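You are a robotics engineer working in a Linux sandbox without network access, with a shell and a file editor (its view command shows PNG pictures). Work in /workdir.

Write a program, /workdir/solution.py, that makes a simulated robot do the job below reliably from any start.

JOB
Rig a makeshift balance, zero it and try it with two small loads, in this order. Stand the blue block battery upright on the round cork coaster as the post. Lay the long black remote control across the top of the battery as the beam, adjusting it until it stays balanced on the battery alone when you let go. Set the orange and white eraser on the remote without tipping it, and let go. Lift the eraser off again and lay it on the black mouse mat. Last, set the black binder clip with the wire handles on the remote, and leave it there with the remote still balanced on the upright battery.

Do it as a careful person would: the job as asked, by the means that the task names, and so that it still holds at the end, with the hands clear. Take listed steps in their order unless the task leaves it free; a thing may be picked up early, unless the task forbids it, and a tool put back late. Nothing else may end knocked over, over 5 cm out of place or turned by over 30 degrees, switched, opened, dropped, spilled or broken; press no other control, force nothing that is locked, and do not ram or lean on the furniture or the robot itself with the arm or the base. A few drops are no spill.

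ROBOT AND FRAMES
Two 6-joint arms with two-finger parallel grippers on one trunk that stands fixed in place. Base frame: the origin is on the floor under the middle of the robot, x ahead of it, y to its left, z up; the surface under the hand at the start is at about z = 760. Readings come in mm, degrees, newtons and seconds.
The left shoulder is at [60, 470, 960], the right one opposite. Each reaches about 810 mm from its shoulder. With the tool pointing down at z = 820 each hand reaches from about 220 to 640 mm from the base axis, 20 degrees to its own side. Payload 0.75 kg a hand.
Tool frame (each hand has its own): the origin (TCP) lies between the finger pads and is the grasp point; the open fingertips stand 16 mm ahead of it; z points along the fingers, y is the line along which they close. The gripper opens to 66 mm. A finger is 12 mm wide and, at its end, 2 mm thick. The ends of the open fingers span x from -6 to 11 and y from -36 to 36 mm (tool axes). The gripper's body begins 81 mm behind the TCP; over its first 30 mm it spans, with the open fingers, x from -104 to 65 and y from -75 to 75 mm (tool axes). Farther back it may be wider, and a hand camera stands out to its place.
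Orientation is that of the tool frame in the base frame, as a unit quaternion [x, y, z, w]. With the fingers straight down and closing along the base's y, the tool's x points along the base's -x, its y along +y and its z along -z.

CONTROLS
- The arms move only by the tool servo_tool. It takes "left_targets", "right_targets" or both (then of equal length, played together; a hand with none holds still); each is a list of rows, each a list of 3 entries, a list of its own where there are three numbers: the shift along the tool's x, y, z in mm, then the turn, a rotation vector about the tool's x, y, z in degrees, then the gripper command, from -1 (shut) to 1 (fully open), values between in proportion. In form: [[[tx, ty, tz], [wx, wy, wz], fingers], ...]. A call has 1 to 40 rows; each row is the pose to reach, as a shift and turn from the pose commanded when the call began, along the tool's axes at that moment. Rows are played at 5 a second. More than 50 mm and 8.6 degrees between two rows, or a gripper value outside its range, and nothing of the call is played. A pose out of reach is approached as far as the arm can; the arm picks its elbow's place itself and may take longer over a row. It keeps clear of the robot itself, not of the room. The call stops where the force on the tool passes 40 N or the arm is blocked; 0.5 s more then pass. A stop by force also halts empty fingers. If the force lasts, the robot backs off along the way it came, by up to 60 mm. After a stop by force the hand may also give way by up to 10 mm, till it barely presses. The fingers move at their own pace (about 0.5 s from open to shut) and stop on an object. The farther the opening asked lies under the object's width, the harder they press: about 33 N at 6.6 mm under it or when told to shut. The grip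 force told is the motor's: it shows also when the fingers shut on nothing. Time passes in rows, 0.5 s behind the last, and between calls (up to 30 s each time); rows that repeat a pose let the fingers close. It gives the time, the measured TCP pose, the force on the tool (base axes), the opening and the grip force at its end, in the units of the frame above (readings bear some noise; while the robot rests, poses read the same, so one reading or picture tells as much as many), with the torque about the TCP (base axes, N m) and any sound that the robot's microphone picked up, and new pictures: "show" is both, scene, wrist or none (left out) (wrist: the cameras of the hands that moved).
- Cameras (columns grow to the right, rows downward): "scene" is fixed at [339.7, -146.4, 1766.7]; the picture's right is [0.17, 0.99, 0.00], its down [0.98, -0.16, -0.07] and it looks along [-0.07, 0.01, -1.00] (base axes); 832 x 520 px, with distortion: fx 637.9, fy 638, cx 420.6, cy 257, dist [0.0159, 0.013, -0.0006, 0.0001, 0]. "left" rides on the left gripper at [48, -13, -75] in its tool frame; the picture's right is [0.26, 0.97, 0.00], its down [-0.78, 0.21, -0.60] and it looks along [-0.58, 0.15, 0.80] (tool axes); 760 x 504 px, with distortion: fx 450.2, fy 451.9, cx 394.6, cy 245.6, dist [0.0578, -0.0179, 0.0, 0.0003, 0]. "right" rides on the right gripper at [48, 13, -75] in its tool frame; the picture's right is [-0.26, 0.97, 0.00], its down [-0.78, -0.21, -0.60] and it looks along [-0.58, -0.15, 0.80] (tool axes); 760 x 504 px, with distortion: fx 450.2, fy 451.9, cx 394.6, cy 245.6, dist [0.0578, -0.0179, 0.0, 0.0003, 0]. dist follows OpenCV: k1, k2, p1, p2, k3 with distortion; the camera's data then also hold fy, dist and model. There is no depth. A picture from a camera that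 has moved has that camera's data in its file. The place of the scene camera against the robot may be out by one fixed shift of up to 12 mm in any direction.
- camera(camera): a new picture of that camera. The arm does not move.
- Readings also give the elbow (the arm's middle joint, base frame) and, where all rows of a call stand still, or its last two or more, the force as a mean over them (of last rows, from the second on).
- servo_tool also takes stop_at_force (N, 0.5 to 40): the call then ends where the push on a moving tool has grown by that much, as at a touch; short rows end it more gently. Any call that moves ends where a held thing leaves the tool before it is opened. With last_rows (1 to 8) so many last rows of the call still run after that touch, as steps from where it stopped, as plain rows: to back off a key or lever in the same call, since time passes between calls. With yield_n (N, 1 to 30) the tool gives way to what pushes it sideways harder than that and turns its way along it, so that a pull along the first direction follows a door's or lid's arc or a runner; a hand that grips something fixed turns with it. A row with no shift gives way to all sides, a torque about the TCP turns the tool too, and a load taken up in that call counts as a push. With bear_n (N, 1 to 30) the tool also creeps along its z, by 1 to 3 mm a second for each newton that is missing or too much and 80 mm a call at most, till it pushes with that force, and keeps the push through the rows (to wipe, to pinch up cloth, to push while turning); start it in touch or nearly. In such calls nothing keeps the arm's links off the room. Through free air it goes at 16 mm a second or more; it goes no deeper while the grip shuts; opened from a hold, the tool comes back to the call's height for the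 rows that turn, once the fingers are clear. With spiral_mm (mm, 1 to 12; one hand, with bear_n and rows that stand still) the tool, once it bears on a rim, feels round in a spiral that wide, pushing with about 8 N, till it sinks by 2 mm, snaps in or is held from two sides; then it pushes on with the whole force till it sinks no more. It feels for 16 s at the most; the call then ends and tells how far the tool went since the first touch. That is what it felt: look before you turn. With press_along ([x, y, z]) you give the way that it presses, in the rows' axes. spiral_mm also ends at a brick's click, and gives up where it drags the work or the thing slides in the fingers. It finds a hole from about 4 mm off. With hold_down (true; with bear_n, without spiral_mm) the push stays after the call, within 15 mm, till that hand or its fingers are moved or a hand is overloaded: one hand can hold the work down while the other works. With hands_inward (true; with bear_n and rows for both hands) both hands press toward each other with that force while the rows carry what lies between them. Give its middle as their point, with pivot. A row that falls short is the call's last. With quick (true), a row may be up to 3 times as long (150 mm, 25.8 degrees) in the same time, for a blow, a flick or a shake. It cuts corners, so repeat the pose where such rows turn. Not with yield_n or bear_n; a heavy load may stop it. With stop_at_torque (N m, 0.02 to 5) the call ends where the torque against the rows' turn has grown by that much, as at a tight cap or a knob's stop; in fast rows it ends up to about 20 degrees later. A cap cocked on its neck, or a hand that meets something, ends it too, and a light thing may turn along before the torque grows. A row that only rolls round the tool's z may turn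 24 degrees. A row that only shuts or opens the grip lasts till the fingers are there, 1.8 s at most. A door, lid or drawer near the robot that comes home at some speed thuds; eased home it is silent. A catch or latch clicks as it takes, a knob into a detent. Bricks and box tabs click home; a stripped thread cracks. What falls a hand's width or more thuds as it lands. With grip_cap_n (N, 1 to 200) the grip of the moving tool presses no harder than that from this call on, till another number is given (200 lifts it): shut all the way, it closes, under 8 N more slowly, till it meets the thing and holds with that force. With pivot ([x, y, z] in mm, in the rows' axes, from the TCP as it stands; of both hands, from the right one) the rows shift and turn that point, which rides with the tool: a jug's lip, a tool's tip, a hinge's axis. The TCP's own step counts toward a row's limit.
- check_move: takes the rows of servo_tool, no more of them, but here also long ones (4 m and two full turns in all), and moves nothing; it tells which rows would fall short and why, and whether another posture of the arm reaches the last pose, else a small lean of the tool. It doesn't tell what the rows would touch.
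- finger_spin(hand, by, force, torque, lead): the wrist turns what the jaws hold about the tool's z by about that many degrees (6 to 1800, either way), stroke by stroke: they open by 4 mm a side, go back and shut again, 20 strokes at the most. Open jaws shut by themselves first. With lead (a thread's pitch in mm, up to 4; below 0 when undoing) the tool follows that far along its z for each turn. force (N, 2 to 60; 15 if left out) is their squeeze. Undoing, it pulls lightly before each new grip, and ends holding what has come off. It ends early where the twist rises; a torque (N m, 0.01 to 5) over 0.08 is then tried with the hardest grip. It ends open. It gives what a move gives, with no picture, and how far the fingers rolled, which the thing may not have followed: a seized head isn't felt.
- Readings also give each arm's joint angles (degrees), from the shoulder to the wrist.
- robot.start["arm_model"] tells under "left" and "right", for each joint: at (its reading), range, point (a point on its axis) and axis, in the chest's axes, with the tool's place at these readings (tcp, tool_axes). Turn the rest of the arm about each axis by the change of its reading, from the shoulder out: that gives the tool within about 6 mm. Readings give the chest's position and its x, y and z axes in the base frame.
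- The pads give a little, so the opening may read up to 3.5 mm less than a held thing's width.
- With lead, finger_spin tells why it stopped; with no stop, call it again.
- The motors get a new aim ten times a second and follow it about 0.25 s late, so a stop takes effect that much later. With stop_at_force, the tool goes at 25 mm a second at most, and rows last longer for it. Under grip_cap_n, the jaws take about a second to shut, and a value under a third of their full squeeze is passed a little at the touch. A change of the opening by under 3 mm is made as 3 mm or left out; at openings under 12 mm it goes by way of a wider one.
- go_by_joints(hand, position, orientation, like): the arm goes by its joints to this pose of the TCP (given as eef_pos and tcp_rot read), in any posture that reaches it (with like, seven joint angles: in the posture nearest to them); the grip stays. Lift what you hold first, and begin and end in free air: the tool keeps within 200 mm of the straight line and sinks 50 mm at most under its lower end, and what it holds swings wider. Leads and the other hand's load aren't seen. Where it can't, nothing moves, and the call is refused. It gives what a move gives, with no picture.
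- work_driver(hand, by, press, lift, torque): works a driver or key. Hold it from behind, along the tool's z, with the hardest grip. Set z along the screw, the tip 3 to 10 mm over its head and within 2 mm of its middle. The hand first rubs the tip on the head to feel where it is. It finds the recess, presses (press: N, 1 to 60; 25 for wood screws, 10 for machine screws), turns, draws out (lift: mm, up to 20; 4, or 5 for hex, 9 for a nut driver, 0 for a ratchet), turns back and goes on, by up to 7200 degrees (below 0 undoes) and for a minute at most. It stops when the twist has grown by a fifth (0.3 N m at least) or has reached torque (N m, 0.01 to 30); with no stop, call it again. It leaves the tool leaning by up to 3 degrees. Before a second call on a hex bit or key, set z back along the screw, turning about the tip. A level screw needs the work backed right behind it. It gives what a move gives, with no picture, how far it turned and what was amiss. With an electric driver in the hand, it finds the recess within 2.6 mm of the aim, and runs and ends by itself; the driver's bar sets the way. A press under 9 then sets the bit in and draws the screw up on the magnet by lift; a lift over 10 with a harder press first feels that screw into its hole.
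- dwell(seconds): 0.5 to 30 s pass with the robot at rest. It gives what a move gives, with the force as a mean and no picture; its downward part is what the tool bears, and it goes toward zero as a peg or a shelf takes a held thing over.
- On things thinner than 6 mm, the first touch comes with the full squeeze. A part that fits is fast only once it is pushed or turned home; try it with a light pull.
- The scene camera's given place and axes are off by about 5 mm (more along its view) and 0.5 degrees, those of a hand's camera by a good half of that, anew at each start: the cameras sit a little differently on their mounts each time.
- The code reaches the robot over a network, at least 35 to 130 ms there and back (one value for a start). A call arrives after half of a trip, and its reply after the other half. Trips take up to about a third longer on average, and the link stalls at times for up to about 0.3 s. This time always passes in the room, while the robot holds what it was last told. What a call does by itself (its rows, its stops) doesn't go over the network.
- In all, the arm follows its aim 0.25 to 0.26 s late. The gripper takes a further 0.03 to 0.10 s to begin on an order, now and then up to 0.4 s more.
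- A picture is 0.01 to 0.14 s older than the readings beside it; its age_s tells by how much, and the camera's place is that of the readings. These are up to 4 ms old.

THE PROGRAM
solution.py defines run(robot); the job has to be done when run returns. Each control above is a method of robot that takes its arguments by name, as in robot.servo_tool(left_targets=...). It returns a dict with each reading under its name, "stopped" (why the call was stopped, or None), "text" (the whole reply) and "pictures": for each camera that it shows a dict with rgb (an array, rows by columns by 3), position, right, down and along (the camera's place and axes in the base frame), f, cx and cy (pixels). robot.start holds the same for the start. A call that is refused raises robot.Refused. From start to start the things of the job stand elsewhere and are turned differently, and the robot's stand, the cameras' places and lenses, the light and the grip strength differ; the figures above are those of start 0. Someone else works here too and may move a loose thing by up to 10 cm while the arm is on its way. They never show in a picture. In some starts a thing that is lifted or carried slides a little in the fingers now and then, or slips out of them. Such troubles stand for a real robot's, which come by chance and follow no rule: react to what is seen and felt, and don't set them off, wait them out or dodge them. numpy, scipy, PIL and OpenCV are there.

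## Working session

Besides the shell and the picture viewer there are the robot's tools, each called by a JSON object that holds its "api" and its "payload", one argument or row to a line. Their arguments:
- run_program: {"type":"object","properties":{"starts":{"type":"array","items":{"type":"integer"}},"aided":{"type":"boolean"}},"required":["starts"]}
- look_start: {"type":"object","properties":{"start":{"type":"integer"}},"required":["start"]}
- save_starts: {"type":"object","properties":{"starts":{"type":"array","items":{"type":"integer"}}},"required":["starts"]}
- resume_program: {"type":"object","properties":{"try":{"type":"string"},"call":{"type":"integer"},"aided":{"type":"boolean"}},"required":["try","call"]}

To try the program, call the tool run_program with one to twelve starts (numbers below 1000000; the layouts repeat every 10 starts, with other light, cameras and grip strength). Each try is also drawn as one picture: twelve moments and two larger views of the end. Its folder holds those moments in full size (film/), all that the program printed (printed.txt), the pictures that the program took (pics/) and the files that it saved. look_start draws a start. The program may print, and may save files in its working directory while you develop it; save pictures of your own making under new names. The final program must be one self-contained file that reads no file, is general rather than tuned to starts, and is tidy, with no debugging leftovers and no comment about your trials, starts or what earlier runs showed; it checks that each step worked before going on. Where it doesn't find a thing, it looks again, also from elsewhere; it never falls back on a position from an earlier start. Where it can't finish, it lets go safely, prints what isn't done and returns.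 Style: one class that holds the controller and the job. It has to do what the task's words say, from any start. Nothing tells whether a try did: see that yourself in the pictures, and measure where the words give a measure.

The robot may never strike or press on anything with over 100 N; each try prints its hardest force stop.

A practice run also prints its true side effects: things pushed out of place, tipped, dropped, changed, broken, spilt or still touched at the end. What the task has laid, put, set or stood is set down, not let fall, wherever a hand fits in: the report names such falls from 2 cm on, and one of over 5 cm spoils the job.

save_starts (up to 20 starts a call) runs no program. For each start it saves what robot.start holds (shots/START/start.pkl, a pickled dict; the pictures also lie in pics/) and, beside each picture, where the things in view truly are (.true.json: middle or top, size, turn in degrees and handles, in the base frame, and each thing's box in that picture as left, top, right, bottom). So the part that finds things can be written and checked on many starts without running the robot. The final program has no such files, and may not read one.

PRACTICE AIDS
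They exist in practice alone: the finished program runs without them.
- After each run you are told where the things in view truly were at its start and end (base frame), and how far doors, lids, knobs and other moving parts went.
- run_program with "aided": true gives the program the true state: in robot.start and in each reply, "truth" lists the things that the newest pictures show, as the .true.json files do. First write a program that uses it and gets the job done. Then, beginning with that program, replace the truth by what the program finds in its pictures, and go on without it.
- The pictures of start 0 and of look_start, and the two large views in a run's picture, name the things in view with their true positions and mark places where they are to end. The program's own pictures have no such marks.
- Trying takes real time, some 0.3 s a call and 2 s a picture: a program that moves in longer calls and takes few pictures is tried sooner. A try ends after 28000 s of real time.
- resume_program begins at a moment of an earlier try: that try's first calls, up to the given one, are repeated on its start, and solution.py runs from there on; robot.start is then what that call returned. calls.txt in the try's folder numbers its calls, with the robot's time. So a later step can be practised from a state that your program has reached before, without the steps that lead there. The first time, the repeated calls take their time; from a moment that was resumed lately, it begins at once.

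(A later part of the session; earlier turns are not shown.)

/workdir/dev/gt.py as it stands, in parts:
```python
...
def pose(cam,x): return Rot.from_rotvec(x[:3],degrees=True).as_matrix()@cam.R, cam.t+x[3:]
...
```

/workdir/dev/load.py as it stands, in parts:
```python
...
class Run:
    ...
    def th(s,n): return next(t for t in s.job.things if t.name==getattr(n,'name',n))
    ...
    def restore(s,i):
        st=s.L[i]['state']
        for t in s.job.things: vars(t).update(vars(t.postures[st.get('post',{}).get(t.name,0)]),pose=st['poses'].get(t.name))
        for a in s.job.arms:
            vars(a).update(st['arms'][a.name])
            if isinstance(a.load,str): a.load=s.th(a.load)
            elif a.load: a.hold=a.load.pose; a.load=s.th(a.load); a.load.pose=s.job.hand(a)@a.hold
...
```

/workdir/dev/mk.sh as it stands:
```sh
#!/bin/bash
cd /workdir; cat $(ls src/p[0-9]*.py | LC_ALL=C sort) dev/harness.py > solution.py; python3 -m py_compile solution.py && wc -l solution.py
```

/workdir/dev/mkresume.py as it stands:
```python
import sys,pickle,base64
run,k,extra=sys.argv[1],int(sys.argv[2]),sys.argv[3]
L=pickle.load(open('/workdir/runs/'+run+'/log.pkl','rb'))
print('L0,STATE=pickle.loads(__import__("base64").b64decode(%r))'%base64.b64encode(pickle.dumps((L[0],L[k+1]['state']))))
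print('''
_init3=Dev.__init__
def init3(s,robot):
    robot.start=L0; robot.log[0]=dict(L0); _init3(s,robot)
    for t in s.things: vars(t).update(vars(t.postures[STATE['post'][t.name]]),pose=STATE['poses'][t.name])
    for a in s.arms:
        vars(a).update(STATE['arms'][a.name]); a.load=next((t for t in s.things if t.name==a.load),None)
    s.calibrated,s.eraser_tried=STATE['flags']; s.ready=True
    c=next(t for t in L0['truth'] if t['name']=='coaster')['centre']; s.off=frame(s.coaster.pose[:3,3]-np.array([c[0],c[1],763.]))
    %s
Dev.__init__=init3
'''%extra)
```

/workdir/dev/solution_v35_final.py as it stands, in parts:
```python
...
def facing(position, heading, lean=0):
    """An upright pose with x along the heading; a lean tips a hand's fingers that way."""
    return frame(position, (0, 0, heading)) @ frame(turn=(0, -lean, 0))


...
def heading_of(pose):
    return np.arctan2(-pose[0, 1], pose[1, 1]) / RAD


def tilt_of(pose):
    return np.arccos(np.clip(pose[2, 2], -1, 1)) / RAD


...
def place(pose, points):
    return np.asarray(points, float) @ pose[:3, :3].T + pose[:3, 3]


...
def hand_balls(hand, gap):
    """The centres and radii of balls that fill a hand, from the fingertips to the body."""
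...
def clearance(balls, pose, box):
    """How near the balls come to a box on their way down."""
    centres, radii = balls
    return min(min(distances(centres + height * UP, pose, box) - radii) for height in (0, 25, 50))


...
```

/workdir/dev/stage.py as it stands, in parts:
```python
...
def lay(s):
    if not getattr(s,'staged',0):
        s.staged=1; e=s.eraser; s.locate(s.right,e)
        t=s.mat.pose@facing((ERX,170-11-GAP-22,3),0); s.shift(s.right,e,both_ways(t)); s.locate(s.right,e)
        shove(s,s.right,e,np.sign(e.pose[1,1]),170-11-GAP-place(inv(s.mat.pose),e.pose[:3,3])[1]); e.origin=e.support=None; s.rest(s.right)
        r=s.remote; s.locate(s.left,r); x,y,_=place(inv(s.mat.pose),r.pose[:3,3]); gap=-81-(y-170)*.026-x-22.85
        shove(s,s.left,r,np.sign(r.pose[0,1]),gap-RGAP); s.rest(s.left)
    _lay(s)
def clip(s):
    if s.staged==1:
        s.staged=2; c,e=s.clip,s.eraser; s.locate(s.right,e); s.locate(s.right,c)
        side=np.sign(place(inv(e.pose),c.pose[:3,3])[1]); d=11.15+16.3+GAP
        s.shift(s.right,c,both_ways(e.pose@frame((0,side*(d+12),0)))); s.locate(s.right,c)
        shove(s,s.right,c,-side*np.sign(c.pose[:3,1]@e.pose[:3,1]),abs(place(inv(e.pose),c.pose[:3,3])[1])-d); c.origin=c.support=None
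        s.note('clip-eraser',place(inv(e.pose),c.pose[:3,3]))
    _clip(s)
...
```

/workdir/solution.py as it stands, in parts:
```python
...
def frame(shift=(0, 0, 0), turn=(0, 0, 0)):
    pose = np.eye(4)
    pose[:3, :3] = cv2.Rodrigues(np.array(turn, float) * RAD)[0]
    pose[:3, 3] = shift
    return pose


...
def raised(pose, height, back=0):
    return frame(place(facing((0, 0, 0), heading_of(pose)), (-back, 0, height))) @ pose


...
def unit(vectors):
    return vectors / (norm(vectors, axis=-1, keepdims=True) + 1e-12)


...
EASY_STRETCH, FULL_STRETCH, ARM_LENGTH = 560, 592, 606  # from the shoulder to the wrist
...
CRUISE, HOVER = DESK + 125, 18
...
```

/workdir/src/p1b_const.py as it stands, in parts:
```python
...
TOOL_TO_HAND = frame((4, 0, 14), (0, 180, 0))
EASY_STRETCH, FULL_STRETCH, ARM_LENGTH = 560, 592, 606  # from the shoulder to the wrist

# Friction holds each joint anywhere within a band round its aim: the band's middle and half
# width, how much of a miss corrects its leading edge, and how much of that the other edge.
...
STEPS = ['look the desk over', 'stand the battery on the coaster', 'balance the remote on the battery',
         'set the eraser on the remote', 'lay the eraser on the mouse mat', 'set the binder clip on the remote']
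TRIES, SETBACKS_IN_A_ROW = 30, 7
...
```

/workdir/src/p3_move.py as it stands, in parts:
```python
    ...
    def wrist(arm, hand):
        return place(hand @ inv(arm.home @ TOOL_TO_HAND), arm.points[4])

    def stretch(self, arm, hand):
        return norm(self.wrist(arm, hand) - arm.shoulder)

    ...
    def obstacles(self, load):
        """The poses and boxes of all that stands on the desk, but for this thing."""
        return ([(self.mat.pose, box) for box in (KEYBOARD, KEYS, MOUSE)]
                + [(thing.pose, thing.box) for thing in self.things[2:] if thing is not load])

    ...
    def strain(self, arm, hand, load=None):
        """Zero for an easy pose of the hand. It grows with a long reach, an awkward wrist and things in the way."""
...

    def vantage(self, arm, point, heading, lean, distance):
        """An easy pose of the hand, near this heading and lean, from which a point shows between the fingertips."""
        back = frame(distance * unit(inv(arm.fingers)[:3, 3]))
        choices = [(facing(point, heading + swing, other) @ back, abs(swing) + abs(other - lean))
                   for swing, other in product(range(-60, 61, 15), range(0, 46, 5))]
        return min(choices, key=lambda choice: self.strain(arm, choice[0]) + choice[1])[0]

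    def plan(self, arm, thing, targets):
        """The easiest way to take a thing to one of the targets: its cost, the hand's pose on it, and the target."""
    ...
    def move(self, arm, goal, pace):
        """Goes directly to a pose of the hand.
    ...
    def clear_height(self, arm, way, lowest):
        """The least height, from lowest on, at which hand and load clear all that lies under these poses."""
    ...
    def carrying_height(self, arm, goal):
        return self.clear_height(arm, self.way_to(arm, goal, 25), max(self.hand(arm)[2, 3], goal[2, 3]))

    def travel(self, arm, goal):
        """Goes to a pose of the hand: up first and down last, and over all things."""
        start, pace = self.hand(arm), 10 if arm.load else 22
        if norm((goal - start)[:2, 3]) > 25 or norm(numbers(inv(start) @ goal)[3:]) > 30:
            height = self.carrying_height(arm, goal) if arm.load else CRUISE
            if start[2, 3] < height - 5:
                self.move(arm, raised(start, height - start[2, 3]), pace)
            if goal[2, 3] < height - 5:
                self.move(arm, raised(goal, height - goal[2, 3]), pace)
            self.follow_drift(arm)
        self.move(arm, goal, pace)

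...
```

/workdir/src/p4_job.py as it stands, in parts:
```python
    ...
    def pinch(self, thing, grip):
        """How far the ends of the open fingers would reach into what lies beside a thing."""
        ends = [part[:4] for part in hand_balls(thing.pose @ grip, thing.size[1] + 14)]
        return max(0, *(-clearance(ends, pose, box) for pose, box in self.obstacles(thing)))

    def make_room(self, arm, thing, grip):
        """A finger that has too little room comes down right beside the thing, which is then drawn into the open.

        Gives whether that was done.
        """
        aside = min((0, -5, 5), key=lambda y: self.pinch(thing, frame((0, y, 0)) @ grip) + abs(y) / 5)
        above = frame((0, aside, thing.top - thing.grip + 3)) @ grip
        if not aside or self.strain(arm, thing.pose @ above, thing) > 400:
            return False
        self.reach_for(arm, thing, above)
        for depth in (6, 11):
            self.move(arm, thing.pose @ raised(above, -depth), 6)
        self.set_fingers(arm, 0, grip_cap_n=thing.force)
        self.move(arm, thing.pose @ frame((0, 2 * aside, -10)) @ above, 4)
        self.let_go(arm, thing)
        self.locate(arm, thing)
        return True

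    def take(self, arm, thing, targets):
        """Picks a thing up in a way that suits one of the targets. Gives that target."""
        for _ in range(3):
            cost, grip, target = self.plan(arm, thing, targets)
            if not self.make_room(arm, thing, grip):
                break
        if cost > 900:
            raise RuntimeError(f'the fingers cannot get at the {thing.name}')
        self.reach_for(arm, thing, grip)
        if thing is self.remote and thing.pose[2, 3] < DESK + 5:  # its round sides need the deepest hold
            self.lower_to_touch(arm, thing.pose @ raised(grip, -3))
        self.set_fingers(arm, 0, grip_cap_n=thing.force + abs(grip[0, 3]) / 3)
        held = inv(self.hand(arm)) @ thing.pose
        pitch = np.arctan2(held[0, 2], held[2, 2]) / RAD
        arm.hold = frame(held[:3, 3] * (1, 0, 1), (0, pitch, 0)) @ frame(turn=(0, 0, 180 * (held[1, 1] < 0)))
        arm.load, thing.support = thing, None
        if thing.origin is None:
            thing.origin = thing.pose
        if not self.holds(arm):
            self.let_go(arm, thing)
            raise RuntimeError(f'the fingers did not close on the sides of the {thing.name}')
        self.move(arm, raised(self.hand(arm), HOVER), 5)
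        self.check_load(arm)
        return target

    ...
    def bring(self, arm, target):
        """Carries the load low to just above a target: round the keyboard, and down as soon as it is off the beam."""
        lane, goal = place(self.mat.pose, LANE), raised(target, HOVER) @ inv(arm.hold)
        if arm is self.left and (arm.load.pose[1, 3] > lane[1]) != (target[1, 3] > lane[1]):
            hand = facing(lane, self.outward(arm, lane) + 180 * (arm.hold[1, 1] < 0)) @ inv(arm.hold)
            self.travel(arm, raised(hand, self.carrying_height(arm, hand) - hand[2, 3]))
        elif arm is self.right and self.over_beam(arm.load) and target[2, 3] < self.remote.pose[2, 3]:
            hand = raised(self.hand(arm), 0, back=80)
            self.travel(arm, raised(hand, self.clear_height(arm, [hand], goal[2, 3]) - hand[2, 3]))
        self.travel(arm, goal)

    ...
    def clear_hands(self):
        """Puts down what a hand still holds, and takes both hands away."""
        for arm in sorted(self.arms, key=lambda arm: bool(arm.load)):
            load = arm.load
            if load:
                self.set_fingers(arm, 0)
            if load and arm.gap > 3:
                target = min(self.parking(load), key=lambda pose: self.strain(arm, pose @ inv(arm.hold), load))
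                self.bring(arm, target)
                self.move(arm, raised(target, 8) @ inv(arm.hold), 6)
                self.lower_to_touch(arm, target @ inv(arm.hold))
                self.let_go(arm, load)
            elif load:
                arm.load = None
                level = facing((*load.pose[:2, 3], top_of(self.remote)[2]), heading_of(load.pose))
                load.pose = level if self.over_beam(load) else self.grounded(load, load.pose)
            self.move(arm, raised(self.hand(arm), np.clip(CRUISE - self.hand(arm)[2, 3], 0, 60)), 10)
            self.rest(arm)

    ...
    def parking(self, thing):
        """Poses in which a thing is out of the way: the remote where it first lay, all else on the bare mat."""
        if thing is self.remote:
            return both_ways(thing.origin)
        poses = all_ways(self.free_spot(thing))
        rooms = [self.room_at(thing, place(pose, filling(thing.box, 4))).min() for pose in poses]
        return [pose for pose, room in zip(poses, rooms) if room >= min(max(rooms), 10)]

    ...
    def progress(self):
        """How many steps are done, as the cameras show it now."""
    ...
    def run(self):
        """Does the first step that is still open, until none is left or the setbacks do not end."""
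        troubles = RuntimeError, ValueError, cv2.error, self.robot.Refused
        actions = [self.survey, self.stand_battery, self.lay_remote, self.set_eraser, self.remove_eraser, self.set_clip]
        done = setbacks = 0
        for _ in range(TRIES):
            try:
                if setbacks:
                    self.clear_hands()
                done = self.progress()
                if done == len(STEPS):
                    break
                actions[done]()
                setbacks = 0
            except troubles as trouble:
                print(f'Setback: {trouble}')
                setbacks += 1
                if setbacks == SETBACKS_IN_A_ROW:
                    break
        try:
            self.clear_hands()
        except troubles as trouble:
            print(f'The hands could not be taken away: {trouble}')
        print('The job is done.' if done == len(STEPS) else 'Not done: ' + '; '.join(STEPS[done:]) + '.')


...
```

View /workdir/runs/038_start215/film.png

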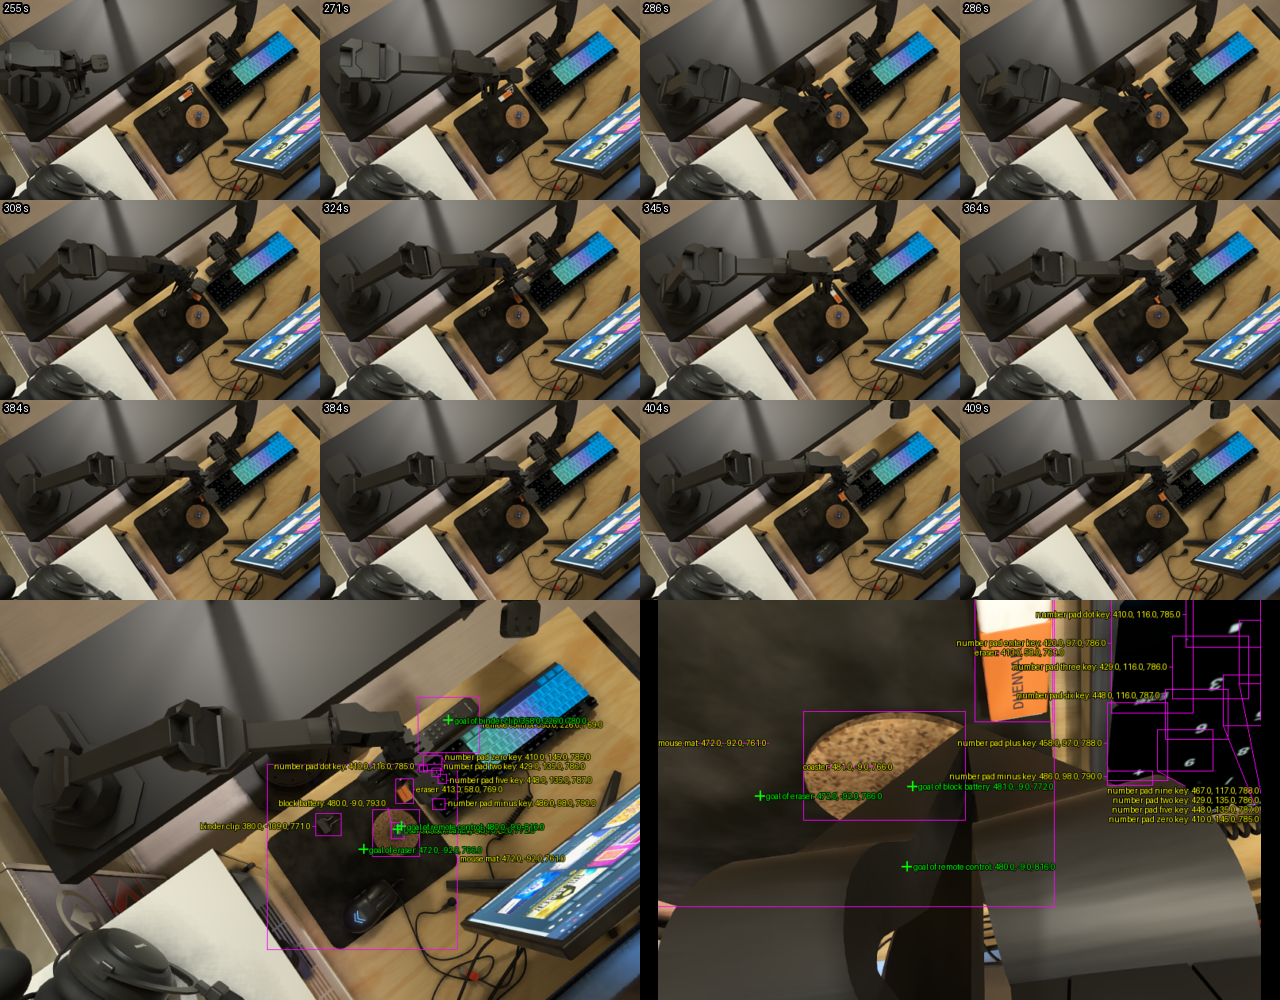

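```bash
cd /workdir; python3 - <<'E'
def sub(f,a,b,n=1):
    s=open(f).read(); assert s.count(a)==n,(f,a,s.count(a)); open(f,'w').write(s.replace(a,b))
f='src/p3_move.py'
sub(f,'''    def vantage(self, arm''','''    def at_height(self, arm, hand, height):
        """The pose at this height over another, drawn in toward the shoulder if the arm would be too short."""
        hand = raised(hand, height - hand[2, 3])
        inward = unit((arm.shoulder - self.wrist(arm, hand)) * (1, 1, 0))
        return frame(inward * max(0, self.stretch(arm, hand) + 5 - FULL_STRETCH)) @ hand

    def vantage(self, arm''')
sub(f,'''            if start[2, 3] < height - 5:
                self.move(arm, raised(start, height - start[2, 3]), pace)
            if goal[2, 3] < height - 5:
                self.move(arm, raised(goal, height - goal[2, 3]), pace)
''','''            for end in (start, goal):
                if end[2, 3] < height - 5:
                    self.move(arm, self.at_height(arm, end, height), pace)
''')
f='src/p4_job.py'
sub(f,"self.travel(arm, raised(hand, self.carrying_height(arm, hand) - hand[2, 3]))","self.travel(arm, self.at_height(arm, hand, self.carrying_height(arm, hand)))")
sub(f,"self.travel(arm, raised(hand, self.clear_height(arm, [hand], goal[2, 3]) - hand[2, 3]))","self.travel(arm, self.at_height(arm, hand, self.clear_height(arm, [hand], goal[2, 3])))")
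sub(f,'''            self.move(arm, raised(self.hand(arm), np.clip(CRUISE - self.hand(arm)[2, 3], 0, 60)), 10)
''','''            hand = self.hand(arm)
            self.move(arm, self.at_height(arm, hand, hand[2, 3] + np.clip(CRUISE - hand[2, 3], 0, 60)), 10)
''')
E
dev/mk.sh; python3 dev/mkresume.py 035_start215 116 "s.battery.support=s.coaster" >> solution.py
sed -i 's/s.staged=1; e=s.eraser;/s.staged=1; s.rest(s.left); e=s.eraser;/' dev/stage.py
cat dev/stage.py >> solution.py; echo "ERX,GAP,RGAP=-65,10,9" >> solution.py
```

```text
1496 solution.py
```

{"api": "resume_program", "payload": {
  "try": "035_start215",
  "call": 116,
  "aided": true
}}

```text
start 215: the program ran to its end; ended at 4526 s after 1907 calls; force stops 0; side effects: none; picture: runs/039_start215/film.png
truly, at the start (base frame, mm): block battery middle [460.0, -130.0, 787.0], turned -90.0 degrees; coaster middle [480.0, -10.0, 766.0], turned -90.0 degrees; remote control middle [336.0, 164.0, 769.0], turned -179.0 degrees; eraser middle [380.0, 0.0, 769.0], turned -90.0 degrees; mouse mat middle [471.0, -93.0, 761.0], turned -91.0 degrees; binder clip middle [380.0, -110.0, 771.0], turned 0.0 degrees; number pad dot key middle [410.0, 116.0, 785.0], slid to -0.0 (shut 0.0, open 4.0); number pad enter key middle [420.0, 97.0, 786.0], slid to -0.0 (shut 0.0, open 4.0); number pad zero key middle [410.0, 145.0, 785.0], slid to -0.0 (shut 0.0, open 4.0); number pad three key middle [429.0, 116.0, 786.0], slid to -0.0 (shut 0.0, open 4.0); number pad two key middle [429.0, 135.0, 786.0], slid to -0.0 (shut 0.0, open 4.0); number pad one key middle [429.0, 154.0, 786.0], slid to -0.0 (shut 0.0, open 4.0); number pad six key middle [448.0, 116.0, 787.0], slid to -0.0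 (shut 0.0, open 4.0); right key middle [409.0, 178.0, 785.0], slid to -0.0 (shut 0.0, open 4.0); number pad five key middle [448.0, 135.0, 787.0], slid to -0.0 (shut 0.0, open 4.0); number pad plus key middle [458.0, 97.0, 788.0], slid to -0.0 (shut 0.0, open 4.0)
truly, at the end (base frame, mm): block battery middle [483.0, -10.0, 793.0], turned -49.0 degrees; coaster middle [482.0, -9.0, 766.0], turned -90.0 degrees; remote control middle [350.0, 227.0, 769.0], turned -178.0 degrees; eraser middle [412.0, 58.0, 769.0], turned 173.0 degrees; mouse mat middle [472.0, -92.0, 761.0], turned -92.0 degrees; binder clip middle [380.0, -109.0, 771.0], turned 0.0 degrees; second alt key middle [408.0, 314.0, 785.0], slid to -0.0 (shut 0.0, open 4.0); fn key middle [408.0, 290.0, 785.0], slid to -0.0 (shut 0.0, open 4.0); menu key middle [409.0, 266.0, 785.0], slid to -0.0 (shut 0.0, open 4.0); second ctrl key middle [409.0, 242.0, 785.0], slid to -0.0 (shut 0.0, open 4.0); dot key middle [427.0, 311.0, 786.0], slid to -0.0 (shut 0.0, open 4.0); slash key middle [427.0, 292.0, 786.0], slid to -0.0 (shut 0.0, open 4.0); comma key middle [427.0, 331.0, 786.0], slid to -0.0 (shut 0.0, open 4.0); space key middle [408.0, 385.0, 785.0], slid to -0.0 (shut 0.0, open 4.0); m key middle [427.0, 350.0, 786.0], slid to -0.0 (shut 0.0, open 4.0); second shift key middle [428.0, 257.0, 786.0], slid to -0.0 (shut 0.0, open 4.0)
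truly, parts that move: number pad dot key slides from 0 (shut) to 4 (open) mm: -0 at the start, -0 to -0 on the way, -0 at the end; number pad enter key slides from 0 (shut) to 4 (open) mm: -0 at the start, -0 to -0 on the way, -0 at the end; number pad zero key slides from 0 (shut) to 4 (open) mm: -0 at the start, -0 to -0 on the way, -0 at the end; number pad three key slides from 0 (shut) to 4 (open) mm: -0 at the start, -0 to -0 on the way, -0 at the end; number pad two key slides from 0 (shut) to 4 (open) mm: -0 at the start, -0 to -0 on the way, -0 at the end; number pad one key slides from 0 (shut) to 4 (open) mm: -0 at the start, -0 to -0 on the way, -0 at the end; number pad six key slides from 0 (shut) to 4 (open) mm: -0 at the start, -0 to -0 on the way, -0 at the end; right key slides from 0 (shut) to 4 (open) mm: -0 at the start, -0 to -0 on the way, -0 at the end
key 295.6
Setback: the fingers cannot get at the eraser
Setback: the fingers cannot get at the eraser
Setback: the fingers cannot get at the eraser
Setback: the fingers cannot get at the eraser
Setback: the fingers cannot get at the eraser
Setback: the fingers cannot get at the eraser
Setback: the fingers cannot get at the eraser
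Setback: the fingers cannot get at the eraser
Setback: the fingers cannot get at the eraser
Setback: the fingers cannot get at the eraser
Setback: the fingers cannot get at the eraser
Setback: the fingers cannot get at the eraser
Setback: the fingers cannot get at the eraser
Setback: the fingers cannot get at the eraser
Setback: the fingers cannot get at the eraser
Not done: set the eraser on the remote; lay the eraser on the mouse mat; set the binder clip on the remote.
calls 1908 pictures 302 real 4004 s events 6
```

```bash
cd /workdir; grep -n -E "EVENT|SHOVED|made room|plan|PROGRESS|clear" runs/039_start215/trace.txt | cut -c1-170 | head -60; grep -A15 "made room" runs/039_start215/trace.txt | head -50 | cut -c1-150
```

```text
2:  3   264 PROGRESS 2
4:  8   279 plan eraser 0.00 cost 29 lean 36 heading 91>-1 strain 0 8
16:EVENT 49 375s MOVED eraser [ 2.0 16.0 -2.0] tilt 0>0 yaw 179.0>174.0 at [411.0, 53.0, 769.0]
17:EVENT 51 379s MOVED eraser [ 0.0  5.0  0.0] tilt 0>0 yaw 174.0>173.0 at [411.0, 58.0, 769.0]
19: 56   393 SHOVED eraser [-62.6 149.8   3.0] -5.95
24: 75   449 SHOVED remote control [-116.6  315.6    0.2] -87.94
25: 76   454 plan remote control 0.00 cost 1037 lean 24 heading -88>-48 strain 1028 0
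28: 82   472 plan remote control 0.00 cost 1047 lean 21 heading -88>-48 strain 989 52
31:EVENT 101 510s MOVED remote control [-9.0  0.0  0.0] tilt 0>0 yaw -179.0>-178.0 at [349.0, 226.0, 769.0]
33:106   524 made room remote control
46:106   524 plan remote control 0.00 cost 9 lean 24 heading -87>-48 strain 0 0
60:168   631 PROGRESS 3
62:171   640 plan eraser 0.00 cost 2878 lean 42 heading -6>43 strain 2835 16
64:174   654 plan remote control 0.00 cost 9 lean 24 heading -48>-87 strain 0 0
75:210   733 plan eraser 0.00 cost 2591 lean 45 heading -6>-0 strain 2561 0
76:210   733 clear hands
78:216   755 PROGRESS 2
79:218   765 plan remote control 0.00 cost 10 lean 24 heading -87>-48 strain 1 0
82:224   783 plan remote control 0.00 cost 23 lean 24 heading -87>-48 strain 14 0
96:278   877 PROGRESS 3
98:281   886 plan eraser 0.00 cost 2842 lean 42 heading -6>43 strain 2801 14
100:285   902 plan remote control 0.00 cost 9 lean 24 heading -48>-87 strain 0 0
111:330   996 plan eraser 0.00 cost 2580 lean 45 heading -6>-0 strain 2550 0
112:330   996 clear hands
114:337  1019 PROGRESS 2
115:339  1029 plan remote control 0.00 cost 9 lean 24 heading -88>-48 strain 0 0
118:345  1047 plan remote control 0.00 cost 10 lean 24 heading -87>-48 strain 1 0
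132:421  1171 PROGRESS 3
134:424  1180 plan eraser 0.00 cost 2899 lean 42 heading -7>42 strain 2859 13
136:427  1194 plan remote control 0.00 cost 9 lean 24 heading -48>-87 strain 0 0
143:EVENT 456 1254s SLID remote control [-2.0  4.0  0.0] tilt 0>1 yaw -139.0>-178.0 at [350.0, 226.0, 769.0]
148:470  1283 plan eraser 0.00 cost 2568 lean 45 heading -6>-0 strain 2538 0
149:470  1283 clear hands
151:477  1306 PROGRESS 2
152:479  1316 plan remote control 0.00 cost 10 lean 24 heading -88>-49 strain 1 0
155:485  1334 plan remote control 0.00 cost 14 lean 24 heading -88>-48 strain 5 0
169:542  1439 PROGRESS 3
171:545  1450 plan eraser 0.00 cost 2870 lean 42 heading -6>42 strain 2827 15
173:549  1466 plan remote control 0.00 cost 9 lean 24 heading -48>-87 strain 0 0
184:593  1558 plan eraser 0.00 cost 2582 lean 45 heading -6>-0 strain 2552 0
185:593  1558 clear hands
187:600  1581 PROGRESS 2
188:602  1591 plan remote control 0.00 cost 9 lean 24 heading -87>-48 strain 0 0
191:608  1609 plan remote control 0.00 cost 9 lean 24 heading -87>-48 strain 0 0
205:664  1712 PROGRESS 3
207:667  1721 plan eraser 0.00 cost 2908 lean 42 heading -6>42 strain 2864 18
209:670  1736 plan remote control 0.00 cost 9 lean 24 heading -48>-87 strain 0 0
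220:709  1818 plan eraser 0.00 cost 2593 lean 45 heading -6>-0 strain 2563 0
221:709  1818 clear hands
223:715  1840 PROGRESS 2
224:717  1852 plan remote control 0.00 cost 10 lean 24 heading -88>-49 strain 0 0
227:723  1870 plan remote control 0.00 cost 10 lean 24 heading -87>-48 strain 1 0
241:775  1966 PROGRESS 3
243:778  1975 plan eraser 0.00 cost 2826 lean 42 heading -6>42 strain 2784 15
245:782  1991 plan remote control 0.00 cost 9 lean 24 heading -48>-87 strain 0 0
256:829  2088 plan eraser 0.00 cost 2573 lean 45 heading -6>-0 strain 2543 0
257:829  2088 clear hands
259:835  2109 PROGRESS 2
260:837  2119 plan remote control 0.00 cost 10 lean 24 heading -88>-49 strain 0 0
263:843  2137 plan remote control 0.00 cost 9 lean 24 heading -87>-48 strain 0 0
106   524 made room remote control
106   524      [-0.6 -5.9 20.2] [-1.8, 0.8, -1.9] 59.80
106   524      [ 0.6 -3.1 21.1] [4.0, -2.4, -2.4] 59.80
106   524      [ 1.1 -5.7 20.5] [-1.5, -0.4, 0.3] 59.80
106   524      [ 1.3 -4.8 21.0] [0.5, -1.3, -1.0] 59.80
106   524      [-0.9 -5.6 14.6] [0.0, 1.6, -3.2] 59.80
106   524      [ 0.6 -5.4 10.7] [-1.5, 0.3, -1.5] 59.80
106   524      [ 1.2 -5.1 11.3] [2.9, -2.7, -0.4] 45.40
106   524      [  0.1 -12.4  11.2] [4.4, -2.2, 0.0] 45.40
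106   524      [  0.1 -12.7  11.1] [3.3, -2.3, -0.5] 57.20
106   524      [ -0.0 -14.0  40.2] [0.4, 0.6, -2.2] 57.20
106   524      [ -1.9 -12.8 124.6] [1.6, -0.1, -1.3] 65.90
106   524      [-49.1 -84.8 163.6] [2.6, -2.4, -0.6] 65.90
106   524 plan remote control 0.00 cost 9 lean 24 heading -87>-48 strain 0 0
109   535   measure left remote control 0.89 at [ 351.0  227.3  760.4] -87 tilt 0.1 | true-est [-0.6  2.6 -0.2] yaw -1 tilt 0
117   548   measure left remote control 0.90 at [ 351.7  226.8  760.7] -87 tilt 0.1 | true-est [-1.2  2.0 -0.6] yaw -1 tilt 0
```

View /workdir/runs/039_start215/film.png

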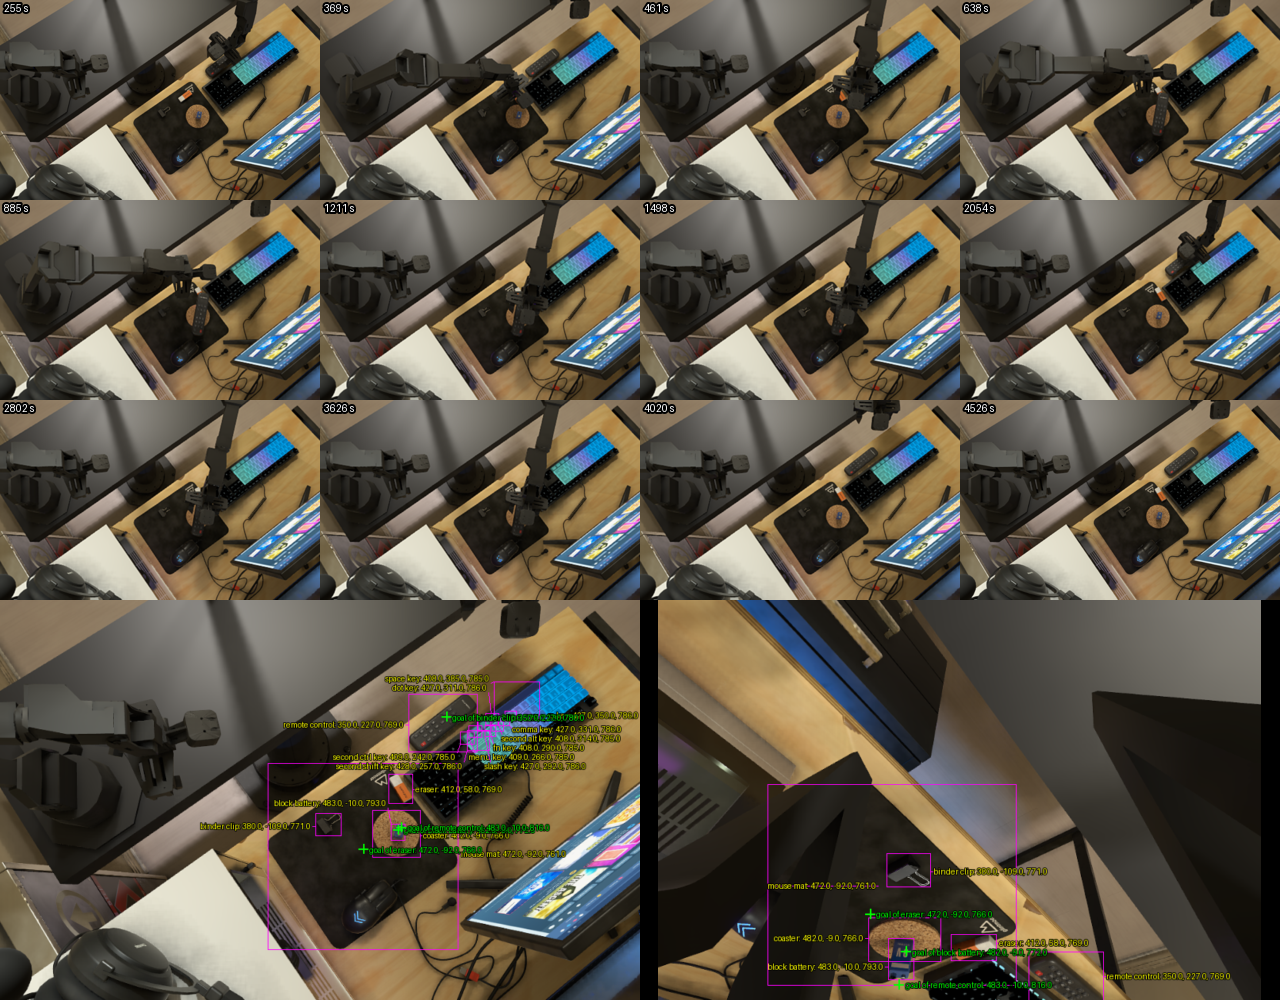

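```bash
cd /workdir; sed -n 19,32p runs/039_start215/trace.txt | cut -c1-160; cat > dev/t39.py <<'E'
exec(open('/workdir/dev/load.py').read())
R=Run('039_start215'); j=R.job
for k in (172,211):
    R.restore(k); a=j.right; th=j.eraser
    print(place(inv(j.mat.pose),th.pose[:3,3]),heading_of(th.pose))
    c,g,t=j.plan(a,th,j.parking(th)); print('cost',c,tilt_of(g))
    print('pinch',[round(j.pinch(th,frame((0,y,0))@g),1) for y in (-15,-5,0,5,15)])
    for lean in (21,30,36,45):
        g2=facing((0,0,th.grip),heading_of(g),lean); above=frame((0,-5,th.top-th.grip+3))@g2; h=th.pose@above
        b=hand_balls(h,th.size[1]+14)
        print(lean,'strain above %.0f'%j.strain(a,h,th),'stretch %.0f'%j.stretch(a,h),[round(clearance(b,p,x),1) for p,x in j.obstacles(th)],'after %.0f'%j.strain(a,th.pose@frame((0,-15,0))@g2,th))
E
python3 dev/t39.py
```

```text
 56   393 SHOVED eraser [-62.6 149.8   3.0] -5.95
 59   405   spot left remote control 0.93/0.66 at [ 361.2  228.7  760.3] -88 tilt 0.1 | true-est [ 0.7  1.4 -0.1] yaw -1 tilt 0
 61   410   spot left remote control 0.94/0.69 at [ 360.8  228.0  760.0] -88 tilt 0.1 | true-est [ 0.1  1.8  0.1] yaw -1 tilt 0
 63   414   spot left remote control 0.96/0.69 at [ 360.7  228.3  760.0] -88 tilt 0.1 | true-est [ 0.3  1.9  0.2] yaw -1 tilt 0
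 75   449   spot left remote control 0.85/0.96 at [ 364.8  228.2  760.2] -88 tilt 0.0 | true-est [ 0.2  1.8 -0.1] yaw -0 tilt 0
 75   449 SHOVED remote control [-116.6  315.6    0.2] -87.94
 76   454 plan remote control 0.00 cost 1037 lean 24 heading -88>-48 strain 1028 0
 79   463   measure left battery 0.90 at [483.5  -4.7 768.9] 42 tilt 0.1 | true-est [ 0.0 -3.1 -0.3] yaw -0 tilt 0
 82   472   spot left remote control 0.85/0.97 at [ 364.9  228.2  760.2] -88 tilt 0.0 | true-est [ 0.3  1.7 -0.0] yaw -0 tilt 0
 82   472 plan remote control 0.00 cost 1047 lean 21 heading -88>-48 strain 989 52
 85   482   measure left remote control 0.85 at [ 364.0  227.5  760.3] -88 tilt 0.0 | true-est [-0.5  2.7 -0.2] yaw 0 tilt 0
 97   502   measure left remote control 0.83 at [ 363.7  227.5  760.7] -88 tilt 0.1 | true-est [-0.4  2.9 -0.5] yaw -0 tilt 0
EVENT 101 510s MOVED remote control [-9.0  0.0  0.0] tilt 0>0 yaw -179.0>-178.0 at [349.0, 226.0, 769.0]
106   524   spot left remote control 0.96/0.91 at [ 352.0  228.3  760.1] -87 tilt 0.1 | true-est [ 0.4  1.6  0.0] yaw -1 tilt 0
[-61.86 149.61   3.10] -6.3218740893221375
cost 2761.176864789744 45.0
pinch [0, np.float64(8.8), np.float64(10.0), np.float64(10.0), np.float64(10.0)]
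21 strain above 2358 stretch 606 [np.float64(0.2), np.float64(-5.2), np.float64(154.8), np.float64(58.6), np.float64(-1.3), np.float64(99.4)] after 1328
30 strain above 1498 stretch 595 [np.float64(0.1), np.float64(-5.5), np.float64(170.5), np.float64(64.0), np.float64(-0.7), np.float64(99.2)] after 743
36 strain above 1136 stretch 589 [np.float64(0.1), np.float64(-5.6), np.float64(173.1), np.float64(64.9), np.float64(-0.5), np.float64(98.9)] after 516
45 strain above 841 stretch 582 [np.float64(-1.4), np.float64(-5.8), np.float64(174.2), np.float64(65.4), np.float64(-0.2), np.float64(98.2)] after 251
[-62.17 149.40   3.02] -6.238698956204786
cost 2591.0774478904077 45.0
pinch [0, np.float64(8.6), np.float64(10.0), np.float64(10.0), np.float64(10.0)]
21 strain above 2284 stretch 605 [np.float64(0.4), np.float64(-5.0), np.float64(154.7), np.float64(58.8), np.float64(56.5), np.float64(99.1)] after 1297
30 strain above 1439 stretch 594 [np.float64(0.3), np.float64(-5.2), np.float64(170.5), np.float64(64.2), np.float64(52.3), np.float64(98.9)] after 712
36 strain above 1084 stretch 588 [np.float64(0.3), np.float64(-5.4), np.float64(173.2), np.float64(65.0), np.float64(49.6), np.float64(98.6)] after 482
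45 strain above 795 stretch 582 [np.float64(-1.4), np.float64(-5.6), np.float64(174.2), np.float64(65.5), np.float64(42.2), np.float64(97.9)] after 223
```

```bash
cd /workdir; python3 - <<'E'
def sub(f,a,b,n=1):
    s=open(f).read(); assert s.count(a)==n,(f,a,s.count(a)); open(f,'w').write(s.replace(a,b))
f='src/p4_job.py'
sub(f,'''        aside = min((0, -5, 5), key=lambda y: self.pinch(thing, frame((0, y, 0)) @ grip) + abs(y) / 5)
        above = frame((0, aside, thing.top - thing.grip + 3)) @ grip
        if not aside or self.strain(arm, thing.pose @ above, thing) > 400:
''','''        draw = min((0, -15, 15), key=lambda y: self.pinch(thing, frame((0, y, 0)) @ grip) + bool(y))
        above = frame((0, draw / 3, thing.top - thing.grip + 3)) @ grip
        if not draw or self.strain(arm, thing.pose @ above, thing) > STRAIN_LIMIT:
''')
sub(f,"frame((0, 2 * aside, -10)) @ above","frame((0, draw * 2 / 3, -10)) @ above")
sub(f,"        if cost > 900:\n","        if cost > STRAIN_LIMIT:\n")
sub('src/p1b_const.py',"from the shoulder to the wrist\n","from the shoulder to the wrist\nSTRAIN_LIMIT = 900\n")
sub(f,'''        for _ in range(TRIES):
            try:
                if setbacks:
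                    self.clear_hands()
                done = self.progress()
                if done == len(STEPS):
                    break
''','''        for tried in range(TRIES + 1):
            try:
                if setbacks:
                    self.clear_hands()
                done = self.progress()
                if done == len(STEPS) or tried == TRIES or setbacks == SETBACKS_IN_A_ROW:
                    break
''')
sub(f,"                if setbacks == SETBACKS_IN_A_ROW:\n                    break\n        try:","                if setbacks > SETBACKS_IN_A_ROW:\n                    break\n        try:")
E
tail -32 src/p4_job.py; grep -n "^ *1[0-9][0-9] .*PROGRESS 3" runs/039_start215/trace.txt
dev/mk.sh; python3 dev/mkresume.py 039_start215 169 "s.battery.support=s.coaster; s.remote.support=s.battery; s.remote.origin=facing((352,228,760),-87); s.battery.origin=s.battery.pose; s.staged=1" >> solution.py
cat dev/stage.py >> solution.py; echo "ERX,GAP,RGAP,TRIES=-65,10,9,8" >> solution.py; sed -n 168,172p runs/039_start215/calls.txt; python3 - <<'E'
import pickle
L=pickle.load(open('/workdir/runs/039_start215/log.pkl','rb')); print([ (i,L[i]['call']) for i in range(166,173)])
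E
head -3 runs/039_start215/calls.txt; wc -l runs/039_start215/calls.txt
```

```text
                distance = distances(top_of(self.coaster), thing.pose, thing.box)
                if distance < 40 or thing is self.remote and distance < 110 and not self.post_stands():
                    self.put_aside(thing)

    def run(self):
        """Does the first step that is still open, until none is left or the setbacks do not end."""
        troubles = RuntimeError, ValueError, cv2.error, self.robot.Refused
        actions = [self.survey, self.stand_battery, self.lay_remote, self.set_eraser, self.remove_eraser, self.set_clip]
        done = setbacks = 0
        for tried in range(TRIES + 1):
            try:
                if setbacks:
                    self.clear_hands()
                done = self.progress()
                if done == len(STEPS) or tried == TRIES or setbacks == SETBACKS_IN_A_ROW:
                    break
                actions[done]()
                setbacks = 0
            except troubles as trouble:
                print(f'Setback: {trouble}')
                setbacks += 1
                if setbacks > SETBACKS_IN_A_ROW:
                    break
        try:
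            self.clear_hands()
        except troubles as trouble:
            print(f'The hands could not be taken away: {trouble}')
        print('The job is done.' if done == len(STEPS) else 'Not done: ' + '; '.join(STEPS[done:]) + '.')


def run(robot):
    BalanceJob(robot).run()
60:168   631 PROGRESS 3
1497 solution.py
168 380.3 s servo_tool
169 384.6 s servo_tool
170 387.4 s servo_tool
171 393.0 s servo_tool
172 393.1 s camera
[(166, 'servo_tool'), (167, 'servo_tool'), (168, 'camera'), (169, 'servo_tool'), (170, 'servo_tool'), (171, 'camera'), (172, 'servo_tool')]
1 1.6 s servo_tool
2 3.6 s servo_tool
3 8.2 s servo_tool
2023 runs/039_start215/calls.txt
```

```bash
cd /workdir; sed -n 283,285p runs/039_start215/calls.txt; dev/mk.sh; python3 dev/mkresume.py 039_start215 168 "s.battery.support=s.coaster; s.remote.support=s.battery; s.remote.origin=facing((352,228,760),-87); s.battery.origin=s.battery.pose; s.staged=1" >> solution.py
cat dev/stage.py >> solution.py; echo "ERX,GAP,RGAP,TRIES=-65,10,9,8" >> solution.py
```

```text
283 631.1 s servo_tool
284 631.1 s camera
285 638.0 s servo_tool
1497 solution.py
```

{"api": "resume_program", "payload": {
  "try": "039_start215",
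  "call": 284,
  "aided": true
}}

```text
start 215: the program ran to its end; ended at 2080 s after 661 calls; force stops 0; side effects: none; picture: runs/040_start215/film.png
truly, at the start (base frame, mm): block battery middle [460.0, -130.0, 787.0], turned -90.0 degrees; coaster middle [480.0, -10.0, 766.0], turned -90.0 degrees; remote control middle [336.0, 164.0, 769.0], turned -179.0 degrees; eraser middle [380.0, 0.0, 769.0], turned -90.0 degrees; mouse mat middle [471.0, -93.0, 761.0], turned -91.0 degrees; binder clip middle [380.0, -110.0, 771.0], turned 0.0 degrees; number pad dot key middle [410.0, 116.0, 785.0], slid to -0.0 (shut 0.0, open 4.0); number pad enter key middle [420.0, 97.0, 786.0], slid to -0.0 (shut 0.0, open 4.0); number pad zero key middle [410.0, 145.0, 785.0], slid to -0.0 (shut 0.0, open 4.0); number pad three key middle [429.0, 116.0, 786.0], slid to -0.0 (shut 0.0, open 4.0); number pad two key middle [429.0, 135.0, 786.0], slid to -0.0 (shut 0.0, open 4.0); number pad one key middle [429.0, 154.0, 786.0], slid to -0.0 (shut 0.0, open 4.0); number pad six key middle [448.0, 116.0, 787.0], slid to -0.0 (shut 0.0, open 4.0); right key middle [409.0, 178.0, 785.0], slid to -0.0 (shut 0.0, open 4.0); number pad five key middle [448.0, 135.0, 787.0], slid to -0.0 (shut 0.0, open 4.0); number pad plus key middle [458.0, 97.0, 788.0], slid to -0.0 (shut 0.0, open 4.0)
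truly, at the end (base frame, mm): block battery middle [483.0, -8.0, 793.0], turned -47.0 degrees; coaster middle [482.0, -8.0, 766.0], turned -90.0 degrees; remote control middle [481.0, -6.0, 826.0], turned 43.0 degrees; eraser middle [473.0, -138.0, 769.0], turned 179.0 degrees; mouse mat middle [473.0, -92.0, 761.0], turned -91.0 degrees; binder clip middle [378.0, -92.0, 771.0], turned -1.0 degrees; second alt key middle [408.0, 314.0, 785.0], slid to -0.0 (shut 0.0, open 4.0); fn key middle [408.0, 290.0, 785.0], slid to -0.0 (shut 0.0, open 4.0); menu key middle [409.0, 266.0, 785.0], slid to -0.0 (shut 0.0, open 4.0); second ctrl key middle [409.0, 242.0, 785.0], slid to -0.0 (shut 0.0, open 4.0); dot key middle [427.0, 312.0, 786.0], slid to -0.0 (shut 0.0, open 4.0); slash key middle [427.0, 293.0, 786.0], slid to -0.0 (shut 0.0, open 4.0); comma key middle [427.0, 331.0, 786.0], slid to -0.0 (shut 0.0, open 4.0); space key middle [407.0, 385.0, 785.0], slid to -0.0 (shut 0.0, open 4.0); m key middle [427.0, 350.0, 786.0], slid to -0.0 (shut 0.0, open 4.0); second shift key middle [428.0, 257.0, 786.0], slid to -0.0 (shut 0.0, open 4.0)
truly, parts that move: number pad dot key slides from 0 (shut) to 4 (open) mm: -0 at the start, -0 to -0 on the way, -0 at the end; number pad enter key slides from 0 (shut) to 4 (open) mm: -0 at the start, -0 to -0 on the way, -0 at the end; number pad zero key slides from 0 (shut) to 4 (open) mm: -0 at the start, -0 to -0 on the way, -0 at the end; number pad three key slides from 0 (shut) to 4 (open) mm: -0 at the start, -0 to -0 on the way, -0 at the end; number pad two key slides from 0 (shut) to 4 (open) mm: -0 at the start, -0 to -0 on the way, -0 at the end; number pad one key slides from 0 (shut) to 4 (open) mm: -0 at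 the start, -0 to -0 on the way, -0 at the end; number pad six key slides from 0 (shut) to 4 (open) mm: -0 at the start, -0 to -0 on the way, -0 at the end; right key slides from 0 (shut) to 4 (open) mm: -0 at the start, -0 to -0 on the way, -0 at the end
key 295.6
Setback: the remote control has moved
Setback: the remote control has slid too far in the fingers
Not done: set the eraser on the remote; lay the eraser on the mouse mat; set the binder clip on the remote.
calls 662 pictures 100 real 1370 s events 10
```

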